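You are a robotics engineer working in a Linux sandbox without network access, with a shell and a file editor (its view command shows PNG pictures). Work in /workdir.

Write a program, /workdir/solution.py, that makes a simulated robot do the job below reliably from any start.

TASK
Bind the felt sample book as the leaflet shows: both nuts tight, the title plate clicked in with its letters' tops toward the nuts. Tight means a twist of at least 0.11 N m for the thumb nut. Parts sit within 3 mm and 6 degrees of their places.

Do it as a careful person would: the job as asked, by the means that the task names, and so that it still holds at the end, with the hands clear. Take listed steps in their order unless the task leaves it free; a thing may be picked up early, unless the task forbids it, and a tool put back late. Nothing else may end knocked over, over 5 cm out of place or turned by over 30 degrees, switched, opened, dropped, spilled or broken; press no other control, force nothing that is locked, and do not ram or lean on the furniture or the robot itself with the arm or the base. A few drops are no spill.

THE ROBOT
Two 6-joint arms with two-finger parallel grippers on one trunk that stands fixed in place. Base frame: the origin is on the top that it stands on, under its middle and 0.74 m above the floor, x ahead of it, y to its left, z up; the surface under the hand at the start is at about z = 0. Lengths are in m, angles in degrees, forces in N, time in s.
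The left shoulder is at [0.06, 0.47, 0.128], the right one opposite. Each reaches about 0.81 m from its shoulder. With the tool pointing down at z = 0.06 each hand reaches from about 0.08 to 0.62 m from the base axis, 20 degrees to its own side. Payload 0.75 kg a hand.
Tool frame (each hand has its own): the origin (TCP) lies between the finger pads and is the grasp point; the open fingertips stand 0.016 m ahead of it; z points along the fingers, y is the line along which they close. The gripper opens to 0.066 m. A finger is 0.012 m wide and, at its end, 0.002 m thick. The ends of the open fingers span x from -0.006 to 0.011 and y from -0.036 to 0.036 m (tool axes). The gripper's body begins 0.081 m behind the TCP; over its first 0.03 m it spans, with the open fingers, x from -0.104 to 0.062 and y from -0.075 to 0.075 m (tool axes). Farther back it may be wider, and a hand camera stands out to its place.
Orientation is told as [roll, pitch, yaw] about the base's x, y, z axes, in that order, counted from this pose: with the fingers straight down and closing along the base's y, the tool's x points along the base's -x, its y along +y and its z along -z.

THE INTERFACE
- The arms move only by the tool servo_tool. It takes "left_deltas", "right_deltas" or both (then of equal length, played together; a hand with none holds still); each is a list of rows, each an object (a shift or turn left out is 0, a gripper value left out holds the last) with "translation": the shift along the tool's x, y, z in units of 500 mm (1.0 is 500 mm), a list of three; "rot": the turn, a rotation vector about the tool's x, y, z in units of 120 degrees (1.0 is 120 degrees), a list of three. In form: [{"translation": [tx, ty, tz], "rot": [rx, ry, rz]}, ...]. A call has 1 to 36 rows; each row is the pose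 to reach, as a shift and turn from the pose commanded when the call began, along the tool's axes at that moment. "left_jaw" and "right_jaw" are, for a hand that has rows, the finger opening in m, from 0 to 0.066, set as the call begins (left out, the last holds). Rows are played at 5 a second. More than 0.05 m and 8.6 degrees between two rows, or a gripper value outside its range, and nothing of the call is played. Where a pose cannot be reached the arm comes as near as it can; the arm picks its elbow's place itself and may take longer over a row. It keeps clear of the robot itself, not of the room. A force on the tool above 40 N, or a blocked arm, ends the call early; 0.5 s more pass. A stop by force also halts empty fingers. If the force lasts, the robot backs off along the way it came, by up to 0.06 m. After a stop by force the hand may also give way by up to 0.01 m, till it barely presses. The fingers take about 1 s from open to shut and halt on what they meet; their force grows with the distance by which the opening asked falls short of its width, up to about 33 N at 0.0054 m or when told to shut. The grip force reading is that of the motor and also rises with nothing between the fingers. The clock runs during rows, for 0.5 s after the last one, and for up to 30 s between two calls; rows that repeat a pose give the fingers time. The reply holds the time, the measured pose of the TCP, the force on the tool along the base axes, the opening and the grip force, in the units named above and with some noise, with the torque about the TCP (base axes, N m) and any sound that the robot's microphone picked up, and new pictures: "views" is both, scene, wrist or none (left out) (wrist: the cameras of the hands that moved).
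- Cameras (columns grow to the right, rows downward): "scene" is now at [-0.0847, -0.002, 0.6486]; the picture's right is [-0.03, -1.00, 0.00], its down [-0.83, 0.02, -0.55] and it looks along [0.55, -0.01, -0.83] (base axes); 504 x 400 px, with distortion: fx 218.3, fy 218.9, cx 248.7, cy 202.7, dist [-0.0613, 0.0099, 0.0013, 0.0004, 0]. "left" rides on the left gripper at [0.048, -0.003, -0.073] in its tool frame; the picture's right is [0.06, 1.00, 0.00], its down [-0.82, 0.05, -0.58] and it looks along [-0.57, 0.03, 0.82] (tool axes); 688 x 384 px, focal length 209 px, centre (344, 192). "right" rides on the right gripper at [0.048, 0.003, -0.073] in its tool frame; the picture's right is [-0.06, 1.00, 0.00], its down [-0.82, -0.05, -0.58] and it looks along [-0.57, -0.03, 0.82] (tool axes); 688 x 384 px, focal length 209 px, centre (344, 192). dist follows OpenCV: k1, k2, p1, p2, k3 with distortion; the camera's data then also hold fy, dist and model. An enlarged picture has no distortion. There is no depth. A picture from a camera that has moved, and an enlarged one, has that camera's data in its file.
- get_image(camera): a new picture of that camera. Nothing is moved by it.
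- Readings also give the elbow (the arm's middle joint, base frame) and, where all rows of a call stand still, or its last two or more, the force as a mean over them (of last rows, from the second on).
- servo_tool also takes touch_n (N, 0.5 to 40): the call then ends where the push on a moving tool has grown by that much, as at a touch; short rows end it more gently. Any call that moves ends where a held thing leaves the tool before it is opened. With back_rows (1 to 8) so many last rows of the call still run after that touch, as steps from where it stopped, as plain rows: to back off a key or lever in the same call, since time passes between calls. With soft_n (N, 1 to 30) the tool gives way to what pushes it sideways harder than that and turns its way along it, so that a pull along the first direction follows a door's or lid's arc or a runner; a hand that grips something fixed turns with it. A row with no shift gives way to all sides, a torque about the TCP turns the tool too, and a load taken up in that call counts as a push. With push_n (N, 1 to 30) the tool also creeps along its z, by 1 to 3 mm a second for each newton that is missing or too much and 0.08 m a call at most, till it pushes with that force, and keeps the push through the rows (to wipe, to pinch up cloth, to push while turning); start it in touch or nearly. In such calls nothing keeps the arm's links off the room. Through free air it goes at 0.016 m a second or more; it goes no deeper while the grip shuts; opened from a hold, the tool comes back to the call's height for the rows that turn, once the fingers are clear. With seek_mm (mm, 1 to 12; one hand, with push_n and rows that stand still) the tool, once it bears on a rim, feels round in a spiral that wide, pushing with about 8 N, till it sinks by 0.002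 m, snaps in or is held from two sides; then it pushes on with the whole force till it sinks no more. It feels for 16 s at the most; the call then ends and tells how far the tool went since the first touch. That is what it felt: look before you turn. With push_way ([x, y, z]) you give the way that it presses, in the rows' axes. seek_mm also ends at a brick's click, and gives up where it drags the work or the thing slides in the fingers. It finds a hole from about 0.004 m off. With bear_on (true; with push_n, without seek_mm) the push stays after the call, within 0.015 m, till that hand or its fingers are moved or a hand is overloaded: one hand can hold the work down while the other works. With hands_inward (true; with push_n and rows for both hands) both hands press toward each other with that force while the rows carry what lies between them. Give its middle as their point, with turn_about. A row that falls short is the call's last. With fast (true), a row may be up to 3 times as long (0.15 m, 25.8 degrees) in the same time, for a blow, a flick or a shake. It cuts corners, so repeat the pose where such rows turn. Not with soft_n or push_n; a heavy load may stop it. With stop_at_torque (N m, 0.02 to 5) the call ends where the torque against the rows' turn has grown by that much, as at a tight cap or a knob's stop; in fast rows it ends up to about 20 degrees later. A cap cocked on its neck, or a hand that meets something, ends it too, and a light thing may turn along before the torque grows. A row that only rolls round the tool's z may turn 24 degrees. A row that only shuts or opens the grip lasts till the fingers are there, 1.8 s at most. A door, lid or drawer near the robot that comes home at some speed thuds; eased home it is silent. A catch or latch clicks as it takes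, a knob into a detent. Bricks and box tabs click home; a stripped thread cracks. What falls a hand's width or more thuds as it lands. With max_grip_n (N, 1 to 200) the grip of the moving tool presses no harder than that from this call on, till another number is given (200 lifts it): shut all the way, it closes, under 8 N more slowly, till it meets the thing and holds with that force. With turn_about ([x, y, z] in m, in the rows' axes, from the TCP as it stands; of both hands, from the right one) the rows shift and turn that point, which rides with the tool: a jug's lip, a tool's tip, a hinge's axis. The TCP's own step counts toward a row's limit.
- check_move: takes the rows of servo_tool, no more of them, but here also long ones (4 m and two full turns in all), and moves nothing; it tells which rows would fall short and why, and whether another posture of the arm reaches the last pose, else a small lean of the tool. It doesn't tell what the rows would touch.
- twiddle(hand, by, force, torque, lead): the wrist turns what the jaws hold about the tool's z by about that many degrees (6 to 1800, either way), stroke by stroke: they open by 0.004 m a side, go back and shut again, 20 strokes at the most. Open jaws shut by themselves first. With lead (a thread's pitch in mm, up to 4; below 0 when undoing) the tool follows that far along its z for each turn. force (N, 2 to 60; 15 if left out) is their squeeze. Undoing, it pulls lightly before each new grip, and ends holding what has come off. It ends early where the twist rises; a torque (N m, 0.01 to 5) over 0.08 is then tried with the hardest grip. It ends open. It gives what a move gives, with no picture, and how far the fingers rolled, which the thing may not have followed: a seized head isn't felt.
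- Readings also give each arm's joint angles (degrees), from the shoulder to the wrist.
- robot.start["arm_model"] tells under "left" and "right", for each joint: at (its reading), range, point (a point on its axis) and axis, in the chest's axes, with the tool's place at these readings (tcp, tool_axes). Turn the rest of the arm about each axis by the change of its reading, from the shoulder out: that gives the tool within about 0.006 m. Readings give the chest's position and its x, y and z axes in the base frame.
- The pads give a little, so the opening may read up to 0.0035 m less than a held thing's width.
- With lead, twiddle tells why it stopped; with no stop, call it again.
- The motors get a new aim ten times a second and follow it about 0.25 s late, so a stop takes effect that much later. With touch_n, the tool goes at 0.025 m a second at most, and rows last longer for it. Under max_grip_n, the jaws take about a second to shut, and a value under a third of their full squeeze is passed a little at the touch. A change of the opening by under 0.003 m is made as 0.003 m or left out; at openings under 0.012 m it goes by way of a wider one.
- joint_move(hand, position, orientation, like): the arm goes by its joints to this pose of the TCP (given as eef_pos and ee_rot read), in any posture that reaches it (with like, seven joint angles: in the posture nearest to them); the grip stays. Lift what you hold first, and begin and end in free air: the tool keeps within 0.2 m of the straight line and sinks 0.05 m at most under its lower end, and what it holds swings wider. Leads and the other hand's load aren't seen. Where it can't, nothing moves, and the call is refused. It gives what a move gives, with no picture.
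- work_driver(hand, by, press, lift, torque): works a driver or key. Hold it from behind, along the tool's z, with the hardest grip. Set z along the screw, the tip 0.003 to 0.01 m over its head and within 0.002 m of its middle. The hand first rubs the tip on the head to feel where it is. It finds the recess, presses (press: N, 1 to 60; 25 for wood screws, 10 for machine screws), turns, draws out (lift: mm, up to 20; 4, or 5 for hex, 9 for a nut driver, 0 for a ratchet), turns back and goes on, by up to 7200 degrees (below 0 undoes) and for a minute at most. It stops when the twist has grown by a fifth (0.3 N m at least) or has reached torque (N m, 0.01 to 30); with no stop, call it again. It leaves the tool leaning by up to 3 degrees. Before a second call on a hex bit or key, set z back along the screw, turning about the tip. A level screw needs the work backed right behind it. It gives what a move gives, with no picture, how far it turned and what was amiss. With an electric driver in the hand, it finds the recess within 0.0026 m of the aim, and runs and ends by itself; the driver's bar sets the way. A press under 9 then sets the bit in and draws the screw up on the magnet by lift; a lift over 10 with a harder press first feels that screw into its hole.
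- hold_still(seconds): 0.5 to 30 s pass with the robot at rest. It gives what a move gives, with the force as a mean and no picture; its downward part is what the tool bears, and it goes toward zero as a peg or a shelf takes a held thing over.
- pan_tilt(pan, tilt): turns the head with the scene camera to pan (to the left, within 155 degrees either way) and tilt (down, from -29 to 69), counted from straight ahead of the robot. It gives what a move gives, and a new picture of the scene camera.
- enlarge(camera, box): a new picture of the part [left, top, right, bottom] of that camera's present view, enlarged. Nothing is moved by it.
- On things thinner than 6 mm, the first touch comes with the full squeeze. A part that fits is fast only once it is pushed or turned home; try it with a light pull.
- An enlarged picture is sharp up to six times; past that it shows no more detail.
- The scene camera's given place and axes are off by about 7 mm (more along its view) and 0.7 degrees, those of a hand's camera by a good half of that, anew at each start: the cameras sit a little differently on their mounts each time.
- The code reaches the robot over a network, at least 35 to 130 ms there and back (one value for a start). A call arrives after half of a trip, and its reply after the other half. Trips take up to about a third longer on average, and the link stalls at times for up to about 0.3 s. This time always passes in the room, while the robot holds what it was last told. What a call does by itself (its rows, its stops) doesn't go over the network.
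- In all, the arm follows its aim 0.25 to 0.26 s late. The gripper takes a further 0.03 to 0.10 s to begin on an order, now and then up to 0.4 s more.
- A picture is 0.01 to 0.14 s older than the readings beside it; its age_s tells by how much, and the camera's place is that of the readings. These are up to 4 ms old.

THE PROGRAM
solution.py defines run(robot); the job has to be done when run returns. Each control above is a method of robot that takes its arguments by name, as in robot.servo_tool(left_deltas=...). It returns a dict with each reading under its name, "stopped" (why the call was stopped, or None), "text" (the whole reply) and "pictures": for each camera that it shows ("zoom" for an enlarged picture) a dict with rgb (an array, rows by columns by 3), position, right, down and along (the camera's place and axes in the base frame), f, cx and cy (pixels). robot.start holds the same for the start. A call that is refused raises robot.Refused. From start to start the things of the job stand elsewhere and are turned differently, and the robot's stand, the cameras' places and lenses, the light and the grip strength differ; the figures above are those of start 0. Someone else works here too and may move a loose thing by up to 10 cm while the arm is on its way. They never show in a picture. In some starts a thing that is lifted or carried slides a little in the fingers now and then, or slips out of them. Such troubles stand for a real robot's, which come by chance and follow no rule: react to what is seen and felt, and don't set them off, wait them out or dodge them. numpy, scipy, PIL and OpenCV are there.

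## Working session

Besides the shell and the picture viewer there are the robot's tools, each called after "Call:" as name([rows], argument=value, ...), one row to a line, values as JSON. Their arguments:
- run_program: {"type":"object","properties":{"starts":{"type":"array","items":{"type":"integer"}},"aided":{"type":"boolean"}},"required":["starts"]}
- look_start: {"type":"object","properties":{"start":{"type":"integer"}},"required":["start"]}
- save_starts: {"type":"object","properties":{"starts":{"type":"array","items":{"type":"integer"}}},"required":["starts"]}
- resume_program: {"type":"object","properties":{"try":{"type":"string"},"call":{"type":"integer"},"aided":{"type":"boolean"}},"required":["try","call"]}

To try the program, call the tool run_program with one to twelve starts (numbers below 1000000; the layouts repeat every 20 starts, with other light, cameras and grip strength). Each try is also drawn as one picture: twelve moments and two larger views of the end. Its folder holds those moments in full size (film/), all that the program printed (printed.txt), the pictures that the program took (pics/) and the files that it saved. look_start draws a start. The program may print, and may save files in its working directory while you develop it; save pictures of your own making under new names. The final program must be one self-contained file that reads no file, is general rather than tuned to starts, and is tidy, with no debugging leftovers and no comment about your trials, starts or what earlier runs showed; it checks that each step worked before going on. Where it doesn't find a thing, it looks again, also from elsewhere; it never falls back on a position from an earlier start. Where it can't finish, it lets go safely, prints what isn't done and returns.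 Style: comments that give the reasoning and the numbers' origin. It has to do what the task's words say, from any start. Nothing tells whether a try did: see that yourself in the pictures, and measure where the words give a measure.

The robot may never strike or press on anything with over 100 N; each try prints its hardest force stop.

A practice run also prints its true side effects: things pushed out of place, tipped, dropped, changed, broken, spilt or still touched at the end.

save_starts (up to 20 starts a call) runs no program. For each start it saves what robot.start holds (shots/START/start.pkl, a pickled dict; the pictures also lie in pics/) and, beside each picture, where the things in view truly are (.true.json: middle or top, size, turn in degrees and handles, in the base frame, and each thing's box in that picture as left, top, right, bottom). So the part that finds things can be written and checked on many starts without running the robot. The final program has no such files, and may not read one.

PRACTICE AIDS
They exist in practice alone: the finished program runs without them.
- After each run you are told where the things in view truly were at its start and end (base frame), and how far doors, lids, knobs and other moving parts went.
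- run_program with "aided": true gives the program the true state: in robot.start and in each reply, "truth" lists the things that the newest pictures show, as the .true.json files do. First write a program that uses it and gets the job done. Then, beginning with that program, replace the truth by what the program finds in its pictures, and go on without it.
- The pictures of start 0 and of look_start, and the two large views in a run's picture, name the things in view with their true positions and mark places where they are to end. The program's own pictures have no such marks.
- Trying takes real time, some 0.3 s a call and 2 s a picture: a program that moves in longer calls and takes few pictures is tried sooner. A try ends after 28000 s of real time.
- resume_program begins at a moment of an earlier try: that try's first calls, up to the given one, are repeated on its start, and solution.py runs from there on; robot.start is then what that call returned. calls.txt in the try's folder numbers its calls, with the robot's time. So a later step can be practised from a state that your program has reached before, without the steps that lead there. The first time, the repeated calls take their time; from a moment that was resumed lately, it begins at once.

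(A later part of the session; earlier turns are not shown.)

```bash
cd /workdir && sed -n 228,440p src/d_job.py
```

```text
        The hand may slope less than the part does. Its lower finger comes down beside the
        lower edge as far as there is room, and follows the ground from there as it closes.
        """
        slope = np.arctan2(part.T[2, 0], part.T[2, 2])
        for share, along, lean in product((0.5, 0.15, 1), (0, 20, -20, 45, -45), (0, 15, 30)):
            skew = turn([0, slope * (1 - share), 0])
            edge = np.array([-np.sign(slope) * part.width / 2, 0, 0])
            at = part.middle + [0, along * MM, 0] + skew[:, 2] * (edge @ skew[:, 2] + END_RADIUS * np.sin(lean * DEG))
            for arm, side in product(self.by_nearness(part.T), (1, -1)):
                rot = skew @ pointing(np.array([side * arm.sign, 0.0, 0]), lean * DEG)
                if arm.reaches(part.T @ pose(rot, at)):
                    for height in np.arange(0.5, 1.6 + 7 * abs(np.sin(slope)), 1) * MM:
                        yield arm, pose(rot, at - rot @ PAD + height * part.T[2, :3])

    def nut_grips(self, nut, leans):
        """Arms and tool poses (the nut's axes) that close on its head, about square to its axis.

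        The finger ends go 3.5 mm past its middle. Where the ground is in the way they stay
        higher, and take it with the pads' lower side.
        """
        middle, axis = apply(nut.T, nut.middle), nut.T[:3, 2]
        upright = abs(axis[2]) > np.cos(10 * DEG)
        for height, lean, arm, spin in product((0, 1.5, 3, 4.5), leans, self.by_nearness(nut.T), SPINS):
            across = spin @ unit(np.cross(UP, middle - arm.points[0] if upright else axis))
            if abs(across @ axis) < np.sin(11 * DEG):
                rot = pointing(across, lean * DEG)
                end = middle + (3.5 * rot[:, 2] + height * (UP - 0.8 * np.sign(lean) * rot[:, 0])) * MM
                yield arm, inverse(nut.T) @ pose(rot, end - rot @ PAD)

    def choose(self, part, grips, goals):
        """The first grip that suits both where the part lies and one of its goals, with that goal."""
        for arm, grip in grips:
            if self.can_be(arm, part.T @ grip, part):
                for goal in goals(arm, grip):
                    if self.can_be(arm, goal @ grip, part):
                        return arm, grip, goal
        return None

    def pick(self, arm, part, grip, rough=False):
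        self.travel(arm, raised(part.T @ grip, 0.015 + np.ptp(part.corners()[:, 2])), jaw=gape(part))
        part.spread = at_least(part.spread, spread_of([1, 1, 0.15], [0.1, 0.1, 1]))
        if part not in self.look(arm).found:
            raise Setback("it is not where it was")
        self.close_on(arm, part, grip, rough)

    def close_on(self, arm, part, grip, rough=False):
        tool = part.T @ grip
        arm.move(raised(tool, 0.008), pace=8 * MM)
        arm.settle(tool, np.eye(4), leeway_of([1.2, 1.2, 0.7], [1.5, 1, 1]), touching=rough)
        if rough or part in self.kit.pages and not self.is_clear(raised(tool, -2 * MM), part):
            # A thin edge is only caught with the finger ends on the ground. Fingers that slope
            # have to sink by up to 7 mm as they close, and the arm gives about 1 mm a newton.
            arm.nudge(raised(tool, -2 * MM), np.eye(4), leeway_of([1.2, 1.2, 0.7], 1.5), touching=True)
            arm.press(1 + 8 * abs(tool[2, 1]), rows=2)
        arm.hold(1, jaw=0)
        print("  shut", arm.opening, inverse(part.T) @ arm.tool()[:, 3] / MM)
        narrowest = 0.5 * MM if rough else part.width - 4 * MM  # the pads give by up to 3.5 mm
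        if not narrowest < arm.opening < part.width + 1.5 * MM:
            part.misses += 1
            raise Setback("the fingers missed it")
        arm.held, arm.grip, arm.taken_from = part, inverse(arm.tool()) @ part.T, arm.tool()
        arm.grip[1, 3] -= apply(arm.grip, part.middle)[1]  # the fingers centre it
        part.rides, part.misses = CAMERA, 0

    def take(self, part, goal):
        """Pick up a flat part in a grip that suits a goal (back cover's axes), or move it to a better place."""
        plan = part.misses < 2 and self.choose(part, self.flat_grips(part), lambda arm, grip: [self.kit.back.T @ goal])
        if not plan:
            moved = part.misses % 2 == 0 and self.lay_out(part) or self.rake(part)
            raise Setback("it lay badly and has been moved" if moved else "no grip reaches it")
        arm, grip, _ = plan
        self.pick(arm, part, grip)
        return arm

    def lay_out(self, part):
        """Take a part as it comes and let it down on free rails, as level as the hand's lean allows."""
        slope = np.arctan2(part.T[2, 0], part.T[2, 2])
        free = [other.home for other in self.kit.pages if other is part or other.rides is self.kit.back]
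        free.sort(key=lambda home: np.linalg.norm(gap(home, part.T)[:3]))
        goals = []
        for left, height, home, heading in product((0, 0.4, 0.7), (2, 9, 16), free, (0, np.pi)):
            rot = turn(UP * heading) @ turn([0, -left * slope, 0])
            lowest = ((part.shape() - part.middle) @ rot[2]).min()
            goals.append(home @ pose(rot, (height * MM - lowest) * UP - rot @ part.middle))
        plan = self.choose(part, self.rough_grips(part),
                           lambda arm, grip: [goal for goal in goals if abs((goal @ grip)[2, 1]) < np.sin(40 * DEG)])
        if plan:
            arm, grip, goal = plan
            print("  lay out", slope / DEG, arm.side, (part.T @ grip)[2, :3], (goal @ grip)[2, :3], goal[:3, 3] / MM)
            self.pick(arm, part, grip, rough=True)
            self.put_down(arm, goal @ grip)
        return bool(plan)

    def rake(self, part):
        """Push a part by a long edge to where it lies level, with room for the fingers."""
        middle, ground = apply(part.T, part.middle), part.corners()[:, 2].min()
        across = unit(np.cross(part.T[:3, 1], UP))
        level = pose(np.column_stack([across, np.cross(UP, across), UP]), [*middle[:2], ground + 1 * MM])
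        for distance, side in product((0.02, 0.03, 0.045), (1, -1)):
            moved = Thing(part.name, part.solids, level @ pose(at=[side * distance, 0, 0] - part.middle))
            edge = apply(part.T, part.middle - [side * part.width / 2, 0, 0])
            if (all(clearance(moved, thing) > 0 for thing in self.kit.things() if thing is not part)
                    and self.is_clear(moved.T @ pose(pointing(np.array([1.0, 0, 0]), 0), part.middle), part)
                    and self.shove(part, edge, side * across, side * across * distance, bear=1.5)):
                part.misses = 0
                return True
        return False

    def shove(self, part, point, facing, way, bear=0):
        """Push a point of a part along a way, with shut fingers that have their flat back toward `facing`."""
        for tilt, lean, arm, side in product((0, 14, -14, 28, -28), (0, 15), self.by_nearness(part.T), (1, -1)):
            rot = turn(np.cross(UP, facing) * tilt * DEG) @ pointing(side * facing, lean * DEG)
            tool = pose(rot, point - 0.003 * unit(way) - rot @ PAD + END_RADIUS * np.sin(lean * DEG) * UP)
            end = pose(at=way + 0.003 * unit(way)) @ tool
            if arm.reaches(tool) and arm.reaches(end) and self.is_clear(raised(tool, 1.5 * MM), part, shut=True):
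                self.travel(arm, raised(tool, 0.02), jaw=0)
                self.look(arm)
                arm.move(raised(tool, 0.006), pace=8 * MM)
                arm.settle(tool, np.eye(4), leeway_of([0.8, 0.8, 1], 3), tries=8, touching=True)
                arm.move(end, pace=3 * MM, touching=True, bear=bear)
                print("  shoved", part.name, tilt, lean, point / MM, way / MM, gap(arm.tool(), end)[:3] / MM, arm.reply[f"{arm.side}_force"])
                arm.move(raised(pose(at=-0.002 * unit(way)) @ arm.tool(), 0.02), pace=8 * MM, touching=True)
                return True
        return False

    def book_shows(self, arm, spread):
        """Whether a picture finds the back cover, or what is bound to it, within this spread."""
        back = self.kit.back
        self.kit.disturb()
        back.spread = spread
        return any(back in (thing, thing.rides) for thing in self.look(arm, back.corners()).found)

    def nest_book(self):
        """A mishap can drag the book onto the 3 mm high corners of its nest: lift it back in."""
        back = self.kit.back
        nest = back.home @ pose(at=-back.middle)
        for _ in range(6):
            arm, back.T = self.hover(back.home[:3, 3], 0.09), nest
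            if self.book_shows(arm, IN_NEST):
                return
            shows = [self.book_shows(arm, spread_of([doubt, doubt, 1], [1, 2, 0.7 * doubt])) for doubt in (7, 2)]
            back.T = level_pose([*back.T[:2, 3], BOARD_TOP], np.arctan2(back.T[1, 0], back.T[0, 0]))
            print("  nest", shows, (back.corners() - apply(nest, back.shape()))[:8:2].ravel() / MM)
            if not shows[-1]:
                back.T = nest
            self.kit.disturb()
            plan = self.choose(back, self.flat_grips(back), lambda arm, grip: [nest])
            if plan is None or np.abs(back.corners() - apply(nest, back.shape())).max() < 2 * MM:
                return
            arm, grip, _ = plan
            self.travel(arm, raised(back.T @ grip, 0.045), jaw=WIDE_OPEN)
            self.close_on(arm, back, grip)
            arm.move(raised(arm.tool(), 0.009), raised(nest, 0.009) @ inverse(arm.grip), pace=4 * MM)
            aligned = leeway_of([0.35, 0.35, 1], [0.6, 1.5, 0.25])
            arm.settle(raised(nest, 0.006), arm.grip, aligned, tries=20)
            arm.nudge(raised(nest, -0.001), arm.grip, aligned, touching=True)
            self.release(arm)

    def release(self, arm, rise=0.04):
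        """Open by 3.5 mm a side, which clears the neighbours, and draw straight up."""
        part, arm.held = arm.held, None
        part.T, part.rides = arm.tool() @ arm.grip, None
        arm.hold(2, jaw=part.width + 0.007)
        arm.move(raised(arm.tool(), rise), pace=12 * MM)

    def put_down(self, arm, tool):
        self.travel(arm, raised(tool, 0.01))
        arm.move(raised(tool, 0.004), pace=4 * MM)
        arm.settle(raised(tool, 0.001), np.eye(4), leeway_of([3, 3, 1], 2), touching=True)
        self.release(arm)

    def look_at_held(self, arm):
        """Find the held part and the book in one picture, so that the camera's own error drops out."""
        part = arm.held
        part.T = arm.tool() @ arm.grip
        self.kit.disturb()
        was = self.kit.back.T, arm.grip
        found = part in self.look(arm, (part if part in self.kit.pages else self.kit.cover).corners()).found
        print("   back moved", gap(self.kit.back.T, was[0]) / leeway_of(1, 1), "grip", gap(arm.grip, was[1]) / leeway_of(1, 1))
        if not found:
            raise Setback("it is not in the fingers as it should be")

    def offset(self, arm, place):
        """How far the held part is from a place in the back cover's axes."""
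        return gap(arm.tool() @ arm.grip, self.kit.back.T @ place)

    def engage(self, arm, entry, beside, aligned, sink=-0.005, under=-0.002):
        """Lower the held part to `sink` above an entry (back cover's axes); it has to be seen `under` that height.

        It first waits `beside` the entry, where it does not hide it from the camera.
        """
        def over(height, aside=0):
            return arm.arched(self.kit.back.T @ pose(at=aside * np.ones(3)) @ entry, height)

        def show(what):
            print("  ", what, self.offset(arm, entry) / leeway_of(1, 1), arm.reply[f"{arm.side}_force"])

        self.travel(arm, over(0.015, beside) @ inverse(arm.grip))
        for _ in range(6):
            arm.move(over(0.007, beside) @ inverse(arm.grip), pace=8 * MM)
            self.look_at_held(arm)
            show("beside")
            arm.move(over(0.004) @ inverse(arm.grip), pace=8 * MM)
            arm.settle(over(0.0025), arm.grip, aligned, tries=25)
            show("aligned")
            for _ in range(3):  # a step down lands within about 1.5 mm
                arm.nudge(over(sink), arm.grip, aligned * [0.9, 0.9, 1.7, 2.5, 2, 0.9], touching=True)
                show("engaged")
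                if self.offset(arm, entry)[2] < sink + 0.0025:
                    break
            if self.offset(arm, entry)[2] < under:
                self.look_at_held(arm)
                show("seen")
```

```bash
cd /workdir && cat src/c_arm.py && cat src/b_kit.py
```

```text
# ---------------------------------------------------------------- an arm

JOINTS = [0, 1, 3, 4, 5, 6]  # the third of the seven readings is no joint
TIPS = pose(at=(0, 0, 16 * MM))  # "tool" below is the middle of the finger ends, 16 mm past the TCP
FINGERS_DOWN = np.diag([-1.0, 1.0, -1.0])
ROLL = np.eye(6)[5]  # the last joint, here counted anticlockwise as seen from behind either hand
SUBSETS = [np.flatnonzero([k >> j & 1 for j in range(6)]) for k in range(1, 64)]

# What lies between an arm's readings and the truth, as standard deviations: the arm's
# stand, its joints' zeros, their flex per metre of lever, the camera's seat on its mount,
# and a rest that changes with the posture.
STAND, ZEROS, FLEX, MOUNT, REST = slice(0, 6), slice(6, 12), slice(12, 18), slice(18, 24), slice(24, 30)
REST_SPREAD = spread_of(0.6, 0.1)
ERROR_SPREAD = block_diag(spread_of([14, 12, 1.5], [0.2, 0.2, 1]),
                          np.diag((np.array([1.5, 1, 1, 3, 2.5, 3, 0.1, 2, 2, 2, 2, 0.1]) * DEG) ** 2),
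                          spread_of([0.6, 0.6, 0.3], 0.5), REST_SPREAD)

# Measured in free air: a joint hangs below its command by SAG per metre of lever, and friction
# holds it STICKING + GRINDING * lever short of there. It lands within about SCATTER.
SAG = np.array([0, 2.05, 1.6, 0, 0, 0]) * DEG
STICKING = np.array([0.2, 0.15, 0.2, 0.16, 0.2, 0.17]) * DEG
GRINDING = np.array([0, 1.4, 1.0, 0, 0, 0]) * DEG
SAG_LOAD = 8  # N on the hand bend the joints as far as SAG
SCATTER = 0.17 * DEG

# The elbow reads 11 degrees when the arm is straight. Plans keep 25 mm of reach in hand for
# the way there and for aligning, and 10 degrees of roll.
STRETCHED, BENT, ROLLED = 16 * DEG, 45 * DEG, 160 * DEG


class Arm:
    """One arm. Poses are true ones: its pictures teach it how far off its readings are."""

    def __init__(self, robot, side):
        self.robot, self.side, self.sign = robot, side, 1 if side == "left" else -1
        start, model = robot.start, robot.start["arm_model"][side]
        chest = pose(np.transpose(start["chest axes"]), start["chest position"])
        self.mirror = np.where(ROLL, -np.sign(np.dot(model["axis"][-1], model["tool_axes"][2])), 1)
        self.home = np.array(model["at"])[JOINTS] * DEG * self.mirror
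        self.limits = np.sort(np.array(model["range"])[JOINTS] * DEG * self.mirror[:, None]) + [4 * DEG, -4 * DEG]
        self.limits[[2, 4], 0] = STRETCHED  # neither the elbow nor the wrist may flip
        self.points = apply(chest, np.array(model["point"])[JOINTS])
        self.axes = unit(np.array(model["axis"])[JOINTS] @ chest[:3, :3].T) * self.mirror[:, None]
        self.end = chest @ pose(np.transpose(model["tool_axes"]), model["tcp"])
        self.end[:3, :3] = turn(turn_vector(self.end[:3, :3]))
        self.errors, self.spread = np.zeros(len(ERROR_SPREAD)), ERROR_SPREAD.copy()
        self.trim = np.zeros((2, 6))  # learnt extra lead for each joint, going down and going up
        self.held = self.grip = self.taken_from = None
        self.heard = ""
        self.read(start)
        self.looked_from = self.aim = self.easy = self.q
        self.sent = self.chain(self.q)[0]
        self.field = View(start["pictures"][side], camera_pose(start["pictures"][side]))
        self.mount = inverse(self.sent) @ self.field.T
        self.eye = inverse(TIPS) @ self.mount

    def chain(self, q):
        """The TCP as the robot reads it at these joint angles, and its Jacobian."""
        moved, axes, points = np.eye(4), np.empty((6, 3)), np.empty((6, 3))
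        for j, rot in enumerate(turn(self.axes * (q - self.home)[:, None])):
            axes[j], points[j] = moved[:3, :3] @ self.axes[j], apply(moved, self.points[j])
            moved = moved @ pose(rot, self.points[j] - rot @ self.points[j])
        T = moved @ self.end
        return T, np.vstack([np.cross(axes, T[:3, 3] - points).T, axes.T])

    def read(self, reply):
        self.reply, self.opening = reply, reply[f"{self.side}_opening"]
        self.heard += reply.get("heard") or ""
        self.q = np.array(reply[f"{self.side}_joint angles"])[JOINTS] * DEG * self.mirror
        rot = Rotation.from_euler("xyz", reply[f"{self.side}_ee_rot"], degrees=True).as_matrix()
        self.refine(pose(rot @ FINGERS_DOWN, reply[f"{self.side}_eef_pos"]), 1)

    def refine(self, tcp, trust):
        """The joints read to 0.1 degree only; the TCP's reading refines them about fivefold."""
        T, jacobian = self.chain(self.q)
        weight = 1 / leeway_of(1, 1)
        self.q = self.q + np.linalg.lstsq(np.vstack([jacobian * weight[:, None], np.eye(6) * trust / DEG]),
                                          np.r_[gap(tcp, T) * weight, np.zeros(6)], rcond=None)[0]

    def picture(self, around=None):
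        """A picture from the hand, enlarged up to threefold around the points if any are given."""
        if around is None:
            picture = self.robot.get_image(camera=self.side)["pictures"][self.side]
        else:
            self.field.T, size = self.camera(), self.field.size
            pixels = self.field.project(around)
            half = size / 2 * np.clip(np.max((np.ptp(pixels, axis=0) + 30) / size), 1 / 3, 1)
            middle = np.clip((pixels.min(0) + pixels.max(0)) / 2, half, size - half)
            box = np.r_[middle - half, middle + half].round().astype(int).tolist()
            picture = self.robot.enlarge(camera=self.side, box=box)["pictures"]["zoom"]
        self.refine(camera_pose(picture) @ inverse(self.mount), 0.1)  # a joint may have slipped meanwhile
        return picture

    def tool(self, q=None, errors=None):
        q, errors = self.q if q is None else q, self.errors if errors is None else errors
        bent = q + errors[ZEROS] + errors[FLEX] * self.chain(q)[1][2]
        return nudged(nudged(np.eye(4), errors[STAND]) @ self.chain(bent)[0] @ TIPS, errors[REST])

    def camera(self, errors=None):
        errors = self.errors if errors is None else errors
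        return self.tool(errors=errors) @ nudged(np.eye(4), errors[MOUNT]) @ self.eye

    def camera_doubt(self):
        """How the camera's pose depends on the errors, and its spread before a new picture."""
        keep = np.ones(len(self.errors))
        keep[REST] = np.exp(-np.linalg.norm((self.q - self.looked_from)[:5]) / (40 * DEG) - 0.01)
        self.errors, self.spread, self.looked_from = self.errors * keep, self.spread * np.outer(keep, keep), self.q
        self.spread[REST, REST] += REST_SPREAD * (1 - keep[-1] ** 2)
        now = self.camera()
        slopes = np.column_stack([gap(self.camera(self.errors + 1e-6 * e), now) / 1e-6 for e in np.eye(len(keep))])
        return slopes, slopes @ self.spread @ slopes.T + spread_of(0.05, 0.02)

    def learn(self, slopes, before, seen_from, after):
        """A Kalman update from where a picture turned out to be taken."""
        gain = self.spread @ slopes.T @ np.linalg.inv(before)
        self.errors = self.errors + gain @ gap(seen_from, self.camera())
        self.spread = self.spread - gain @ (before - after) @ gain.T

    def slopes(self, q, point):
        """The Jacobian of a point that moves with the tool."""
        T, jacobian = self.chain(q + self.errors[ZEROS])
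        jacobian[:3] += np.cross(jacobian[3:].T, point - T[:3, 3]).T
        return jacobian

    def arched(self, T, height):
        """T raised along the shoulder's arc, which slopes outward by about one in seven.

        For a plumb step the wrist would have to help, and having less friction it would start first.
        """
        out = T[:3, 3] - [*self.points[0][:2], self.points[1][2]]
        return pose(at=height * (UP - out[2] * (out - out[2] * UP) / np.sum(out[:2] ** 2))) @ T

    def solve(self, goal, q):
        """Joint angles near q that bring the tool to goal. At a joint's limit, the attitude gives way."""
        left = self.tool(q)[:3, :3].T @ goal[:3, :3]
        q = q - ROLL * np.arctan2(left[1, 0] - left[0, 1], left[0, 0] + left[1, 1])
        weight = 1 / leeway_of(1, 3)
        for _ in range(25):
            T, room = self.tool(q), np.where(ROLL, [[-np.inf], [np.inf]], self.limits.T - q)
            step = lsq_linear(self.slopes(q, T[:3, 3]) * weight[:, None], gap(goal, T) * weight, room, "bvls").x
            q = q + step / max(1, np.abs(step).max() / 0.3)
            if np.abs(step).max() < 1e-4:
                break
        return np.r_[q[:5], np.clip((q[5] + np.pi) % (2 * np.pi) - np.pi, *self.limits[5])]

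    def reaches(self, goal):
        q = self.solve(goal, self.easy)
        inside = q[2] > BENT and q[4] > 2 * STRETCHED and abs(q[5]) < ROLLED
        return inside and np.abs(gap(goal, self.tool(q))).max() < 1e-3

    def command(self, q, way):
        """What to ask of the joints so that they get to q, moving each the given way (-1 to 1)."""
        lever = -self.chain(q)[1][2]
        lead = STICKING + GRINDING * np.abs(lever) + np.where(way > 0, self.trim[1], self.trim[0])
        return q - SAG * lever + way * lead + (1 - np.abs(way)) * (self.trim[1] - self.trim[0]) / 2

    def rows(self, before, aim):
        """A step of the joints, cut to what rows may do: 50 mm and 8.6 degrees, or 24 of roll alone."""
        step = gap(self.chain(aim)[0], self.chain(before)[0])
        if np.array_equal(aim[:5], before[:5]):
            length = abs(aim[5] - before[5]) / (23 * DEG)
        else:
            length = max(np.linalg.norm(step[:3]) / (45 * MM), np.linalg.norm(step[3:]) / (8.2 * DEG))
        return np.linspace(before, aim, int(length) + 2)[1:]

    def play(self, aims, jaw=None, **options):
        """Send joint commands as rows. Rows count from the last commanded pose, so that is tracked."""
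        aims = [row for before, aim in zip([self.aim, *aims], aims) for row in self.rows(before, aim)]
        for first in range(0, len(aims), 36):
            poses = [self.chain(aim)[0] for aim in aims[first:first + 36]]
            steps = [inverse(self.sent) @ T for T in poses]
            options[f"{self.side}_deltas"] = [
                {"translation": (D[:3, 3] / 0.5).tolist(), "rot": (turn_vector(D[:3, :3]) / (120 * DEG)).tolist()}
                for D in steps]
            if jaw is not None:
                options[f"{self.side}_jaw"] = float(jaw)
            try:
                self.read(self.robot.servo_tool(**options))
            except self.robot.Refused as refusal:
                raise Setback(refusal) from refusal
            self.sent, self.aim = poses[-1], aims[first + len(poses) - 1]
            if self.reply["stopped"]:
                self.sent, self.aim = self.chain(self.q)[0], self.q  # a stop leaves the command where the arm is
                raise Setback(self.reply["stopped"])

    def hold(self, rows=1, jaw=None, **options):
        self.play([self.aim] * rows, jaw, **options)

    def roll(self, by):
        self.play([self.aim + ROLL * by])

    def bend(self, force):
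        """What to add to the joints' command so that the hand bears straight down with this force.

        Asking for a deeper pose would push sideways too, through the wrist.
        """
        return -SAG * self.chain(self.q)[1][2] * force / SAG_LOAD

    def press(self, force, rows=3, **options):
        self.play([self.command(self.q, np.sign(self.bend(1))) + self.bend(force)] * rows, **options)

    def twist(self):
        """The torque that resists a clockwise roll."""
        return -np.dot(self.reply[f"{self.side}_torque"], self.chain(self.q)[0][:3, 2])

    def resync(self):
        """A joint move is the one way to give the commanded pose outright; this one stays in place."""
        self.aim = self.command(self.q, np.zeros(6))
        self.sent = self.chain(self.aim)[0]
        angles = Rotation.from_matrix(self.sent[:3, :3] @ FINGERS_DOWN).as_euler("xyz", degrees=True)
        self.read(self.robot.joint_move(hand=self.side, position=self.sent[:3, 3].tolist(),
                                        orientation=angles.tolist()))

    def follow(self, path, touching=False, bear=0, **options):
        """Lead the joints along a path, then ease off to where friction holds them best."""
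        start, goal = self.q, path[-1]
        way = np.clip(np.diff([start, *path], axis=0) / (0.08 * DEG), -1, 1)
        aims = [self.command(q, w) + self.bend(bear) for q, w in zip(path, way)]
        idle = np.all(np.array(path) == start, axis=0)
        aims = [np.where(idle, self.aim, aim) for aim in aims + aims[-1:] + [self.command(goal, 0 * goal)]]
        self.play(aims, **options)
        if not touching:
            for j in np.flatnonzero(np.abs(way[-1]) == 1):
                up = int(way[-1, j] > 0)
                self.trim[up, j] = np.clip(self.trim[up, j] + 0.3 * (goal - self.q)[j] * way[-1, j],
                                           -STICKING[j], 2 * STICKING[j] + 0.5 * GRINDING[j])

    def move(self, *goals, pace=25 * MM, **options):
        """Straight lines through the goals, at most `pace` and 7 degrees a row.

        The roll is led by its joint, so it goes the way round that keeps within its range.
        """
        path = [self.q]
        for goal in goals:
            first, last = path[-1], self.solve(goal, path[-1])
            if np.linalg.norm(gap(goal, self.tool(last))[:3]) > 3 * MM:
                raise Setback(f"the {self.side} arm cannot reach {goal[:3, 3].round(3)}")
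            start, roll = self.tool(first * (1 - ROLL)), last[5] - first[5]
            step = gap(self.tool(last * (1 - ROLL)), start)
            count = int(max(np.linalg.norm(step[:3]) / pace, (np.linalg.norm(step[3:]) + abs(roll)) / (7 * DEG))) + 1
            for share in np.arange(1, count + 1) / count:
                path.append(np.r_[self.solve(nudged(start, step * share), path[-1])[:5], first[5] + share * roll])
        self.follow(path[1:], **options)

    def nudge(self, goal, frame, leeway, **options):
        """One small step of tool @ frame toward goal, by the joints that leave the least error.

        Every joint that moves adds its scatter, so the long levers stay still where they can.
        """
        now = self.tool() @ frame
        slopes, miss = self.slopes(self.q, now[:3, 3]) / leeway[:, None], gap(goal, now) / leeway
        best = None
        for subset in SUBSETS:
            part = slopes[:, subset]
            step = np.linalg.solve(part.T @ part + np.eye(len(subset)) / (4 * DEG) ** 2, part.T @ miss)
            cost = np.sum((part @ step - miss) ** 2) + np.sum(part ** 2) * SCATTER ** 2
            if best is None or cost < best[0]:
                best = cost, subset, step
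        q = self.q.copy()
        q[best[1]] += best[2] / max(1, np.abs(best[2]).max() / (4 * DEG))  # what one row may turn
        self.follow([q], **options)

    def settle(self, goal, frame, leeway, tries=12, **options):
        """Nudge until within the leeway (shifts and turns about the base's axes).

        A tilt gets twice its leeway, as mending it takes the joints that scatter most.
        """
        for _ in range(tries):
            if np.all(np.abs(gap(goal, self.tool() @ frame)) < leeway * [1, 1, 1, 2, 2, 1]):
                return True
            self.nudge(goal, frame, leeway, **options)
        return False


class Setback(Exception):
    """A step did not work out."""


def leeway_of(shift, turning):
    return np.sqrt(np.diag(spread_of(shift, turning)))


# ---------------------------------------------------------------- the kit
# Sizes (mm) and colours were measured in close pictures of the kit. The board's axes:
# x away from the robot, y to the left, origin on the table under its middle. A part with
# holes has its origin on its underside, midway between the holes.

TABLE, BOARD, RIM, WOOD = (130, 130, 126), (78, 78, 76), (42, 38, 36), (108, 82, 54)
CARD, STRIP, BRASS, BLACK = (132, 131, 124), (96, 76, 52), (105, 76, 16), (20, 20, 20)
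FELTS = {"green": (34, 82, 34), "blue": (28, 50, 112), "red": (112, 28, 26),
         "yellow": (140, 108, 18), "pink": (130, 72, 86)}  # in the leaflet's order
LEAF_PLACES = [(-72, 175), (108, -175), (108, 175), (-72, -175), (18, 175)]
COVER_PLACE = (18, -175)
SPACER_PLACES = [(-90, 335), (0, 335), (90, 335), (-90, -335), (0, -335)]
HOLES = [(0, 40, 3.3), (0, -40, 3.3)]
BOARD_TOP, RAIL_TOP, POST_TOP = 12 * MM, 20 * MM, 42 * MM  # the posts from the back's underside
RESTING = spread_of([0.3, 0.3, 0.15], [0.1, 0.1, 0.15])  # how far a thing at rest may be off
IN_NEST = spread_of([0.7, 0.7, 0.1], [0.1, 0.1, 0.6])  # the back cover has 1 mm of play
JOLTED = spread_of([2, 1, 0.1], [0.1, 0.1, 0.8])  # an opening finger can push it right across that


class Part(Thing):
    """A thing to be handled. T is None while it is lost, and `last` is where it was last known.

    It is gripped across `width` at `middle`, with the fingers' lowest corner `bite` below
    its underside, and it adds `rise` to the stack.
    """

    play = spread_of([0.35, 0.35, 0.4], [0.2, 0.6, 0.35])  # 6 mm holes on 5 mm posts
    near_seat = 3 * MM
    yaw_step, look_alike = 4, (0, np.pi)
    # How it may lie, as (head start in edges met, tilt, spread): flat is the likeliest.
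    postures = [(10, np.zeros(3), spread_of([3, 3, 0.2], [0.2, 0.2, 3]))] + [
        (0, np.array([x, y, 0]) * DEG, spread_of(5, [6, 10, 4]))
        for x, y in [*product((0, -14, 14), (0, -25, 25)), (0, -50), (0, 50), (0, -75), (0, 75)]]

    def __init__(self, name, solids, T, middle, width, rise, bite=1.7):
        super().__init__(name, solids, T, RESTING)
        self.middle, self.width, self.rise, self.bite = np.array(middle) * MM, width * MM, rise * MM, bite * MM
        self.last, self.home = T[:3, 3], T @ pose(at=self.middle)  # home: on its rails
        self.seat = None  # its place in the back cover's axes
        self.misses = 0  # how often in a row the fingers failed to get it

    def lose(self):
        if self.T is not None:
            self.T, self.last, self.rides = None, self.T[:3, 3], None


class Nut(Part):
    play = spread_of([0.15, 0.15, 1], 0.5)
    near_seat = 8 * MM  # beside the post it would lie farther off; on it, it must never be lifted
    yaw_step, look_alike = 360, (0,)
    postures = [(5, np.array([tilt, 0, 0]), spread_of([3, 3, 0.2], 0.2)) for tilt in (0, np.pi)] + [
        (0, np.array([np.cos(way), np.sin(way), 0]) * tilt * DEG, spread_of([3, 3, 1], 12))
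        for tilt in (90, 55, 135) for way in np.arange(10) * np.pi / 5]

    def __init__(self, near):
        super().__init__("thumb nut", nut_solids(), near, (0, 0, 8.1), 18, 13)
        self.lose()  # the nuts have no fixed place


def board_solids():
    solids = [box((-600, 600), (-900, 900), (-10, 0), TABLE, edges=False),
              box((-140, 140), (-415, 415), (0, 12), RIM),
              box((-136, 136), (-415, 415), (11, 12.5), BOARD),
              box((141, 400), (-260, 260), (0, 0.5), 0.6 * np.array(TABLE), edges=False)]  # in the leaflet's shade
    for s in (-1, 1):
        for x, y in SPACER_PLACES:
            solids.append(box((x - 14, x + 14), (y + s * 46, y + s * 54), (12, 20), WOOD))
        for x, y in LEAF_PLACES + [COVER_PLACE]:
            solids.append(box((x - 34.5, x - 8.5), (y + s * 41, y + s * 49), (12, 20), WOOD))
        solids.append(box((86, 114), (s * 12, s * 20), (12, 20), WOOD))
        solids.append(drum(35, s * 40, [(2, 12), (2, 19)], 0.8 * np.array(WOOD), sides=12))
        for t in (-1, 1):  # the corners of the nest
            solids.append(box((t * 28.3 - 60, t * 36 - 60), (s * 55.7, s * 77), (12, 15), WOOD))
            solids.append(box((t * 14.7 - 60, t * 36 - 60), (s * 69.3, s * 77), (12, 15), WOOD))
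    return solids


def leaflet_solids():
    return [Solid([(x, y, z) for x, z in ((162, 0), (172, 0), (358, 266), (348, 266)) for y in (-230, 230)],
                  TABLE, edges=False)]


def leaf_solids(number, felt):
    return [box((-44, 8), (-57, 65), (0, 2), CARD, holes=HOLES),
            box((-40.8, -11.1), (-52.8, 61), (1.5, 4.6), felt),
            box((8 - 10.4 * number, -2.4 - 10.4 * number), (-68, -57), (0, 2), felt, edges=False)]


def cover_solids():
    frame = [box((-27 + s * 10.4, -27 + s * 12.1), (-28.3, 36.3), (2, 5), BRASS) for s in (-1, 1)]
    frame += [box((-39.1, -14.9), (4 + s * 30.5, 4 + s * 32.3), (2, 5), BRASS) for s in (-1, 1)]
    return [box((-44, 8), (-57, 65), (0, 3), (20, 54, 52), holes=HOLES)] + frame


def back_solids():
    posts = [drum(0, y, [(2.5, 4), (2.5, 40.9), (1.6, 42)], BRASS) for _, y, _ in HOLES]
    return [box((-46, 10), (-69, 69), (0, 4.8), (34, 36, 42))] + posts


def nut_solids():
    """Collar, cone, knurled head and top, and the bore's two dark mouths. The head mirrors the dark ground."""
    return [drum(0, 0, [(6.2, 0), (6.2, 2)], BRASS),
            drum(0, 0, [(6.2, 1.8), (8.9, 3.8)], BRASS, sides=24),
            drum(0, 0, [(8.9, 3.8), (8.9, 11.9)], 0.75 * np.array(BRASS), sides=24),
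            drum(0, 0, [(8.9, 11.9), (7.7, 13)], BRASS, sides=24),
            *[drum(0, 0, [(r, z - 0.03), (r, z + 0.03)], (40, 28, 8)) for r, z in ((3.5, 0), (2.7, 13))]]


def finger_solids(opening):
    """The fingers, from the middle of their ends: true to shape for 20 mm, masked beyond."""
    solids = []
    for s in (-1, 1):
        def level(z, xs, ys):
            return [(x, s * (opening / MM / 2 + y), z) for x in xs for y in ys]
        solids += [Solid(level(0, (-1.25, 8.85), (0, 1.55)) + level(-20, (-8.8, 12.6), (2.1, 10.6)), BLACK),
                   Solid(level(-15, (-7.7, 12.3), (1, 9)) + level(-80, (-37, 25), (5, 42)), None),
                   Solid(level(-58, (-19, 28), (16, 110)) + level(-85, (-19, 28), (16, 110)), None)]
    return solids


@lru_cache
def hand_solids(narrow, wide):
    """The room that the hand takes while its fingers go between two openings, with 1.5 mm to spare."""
    solids = [box((-104, 62), (-75, 75), (-127, -97), None), box((-45, 45), (-45, 45), (-230, -127), None),
              box((28, 67), (-25, 25), (-110, -76), None)]  # body, wrist and camera
    for s in (-1, 1):
        def level(z, xs, thickness):
            return [(x, s * y, z) for x in xs for y in (narrow / MM / 2, wide / MM / 2 + thickness)]
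        solids += [Solid(level(0, (-2.7, 10.3), 3) + level(-20, (-10.3, 14.1), 12), None),
                   Solid(level(-20, (-10.3, 14.1), 12) + level(-85, (-38, 28), 43), None)]
    return solids


class Kit:
    """Everything on the board, where it is believed to be."""

    def __init__(self, T):
        def at(x, y, z=RAIL_TOP / MM):
            return T @ pose(at=np.array([x, y, z]) * MM)
        self.board = Thing("board", board_solids(), T)
        self.leaflet = Thing("leaflet", leaflet_solids(), T)
        self.back = Part("back cover", back_solids(), at(-42, 0, 12), (-18, 0, 0), 56, 5, bite=-1)
        self.pages = []  # bottom to top, as the leaflet shows them
        for number, (colour, felt) in enumerate(FELTS.items()):
            self.pages += [
                Part(f"{colour} leaf", leaf_solids(number, felt), at(*LEAF_PLACES[number]), (-18, 0, 0), 52, 2),
                Part(f"spacer {number + 1}", [box((-8, 8), (-57, 57), (0, 2.9), STRIP, holes=HOLES)],
                     at(*SPACER_PLACES[number]), (0, 0, 0), 16, 3)]
        self.cover = Part("front cover", cover_solids(), at(*COVER_PLACE), (-18, 0, 0), 52, 3, bite=0.4)
        self.pages.append(self.cover)
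        for page, height in zip(self.pages, np.cumsum([part.rise for part in [self.back, *self.pages]])):
            page.seat = pose(at=height * UP)
        self.plate = Part("title plate", [box((-10.3, 10.3), (-30.5, 30.5), (0, 5.3), (135, 135, 132))],
                          at(100, 0), (0, 0, 0), 20, 6, bite=-1.8)
        self.plate.seat = self.cover.seat @ pose(at=np.array([-27, 4, 3]) * MM)
        self.nuts = [Nut(at(60, 0)), Nut(at(60, 0))]

    def things(self):
        return [t for t in (self.board, self.leaflet, self.back, *self.pages, self.plate, *self.nuts) if t.T is not None]

    def seated(self, part):
        """Whether the part lies in its seat, in any way round that has the same shape."""
        if part.seat is None:
            return False
        there = apply(self.back.T @ part.seat, part.shape())
        return np.linalg.norm(part.corners()[:, None] - there, axis=2).min(1).max() < part.near_seat

    def hangs(self, page):
        """Whether a page is jammed aslant with both holes on the posts."""
        holes = np.array(HOLES) * [MM, MM, 0]
        there = apply(inverse(self.back.T) @ page.T, holes)
        return page.T[2, 2] < np.cos(8 * DEG) and np.abs(np.abs(there) - np.abs(holes))[:, :2].max() < 2.5 * MM

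    def bind(self, part):
        """From now on the part is taken to lie in its seat and to move with the back cover."""
        part.T, part.rides = self.back.T @ part.seat, self.back
        self.disturb()

    def disturb(self):
        """After a touch the book may stand anywhere in its play, and its upper parts in theirs."""
        self.back.spread = IN_NEST
        bound = [t for t in self.things() if t.rides is self.back]
        buried = [t for t in bound if t in self.pages][:-2]
        for part in bound:
            part.T, part.spread = self.back.T @ part.seat, None if part in buried else part.play

    def within(self, points):
        """The space where parts are sought: the board and the table around it, up to the leaflet."""
        local = apply(inverse(self.board.T), points)
        return (local[..., 0] > -0.26) & (local[..., 0] < 0.172) & (np.abs(local[..., 1]) < 0.5)
```

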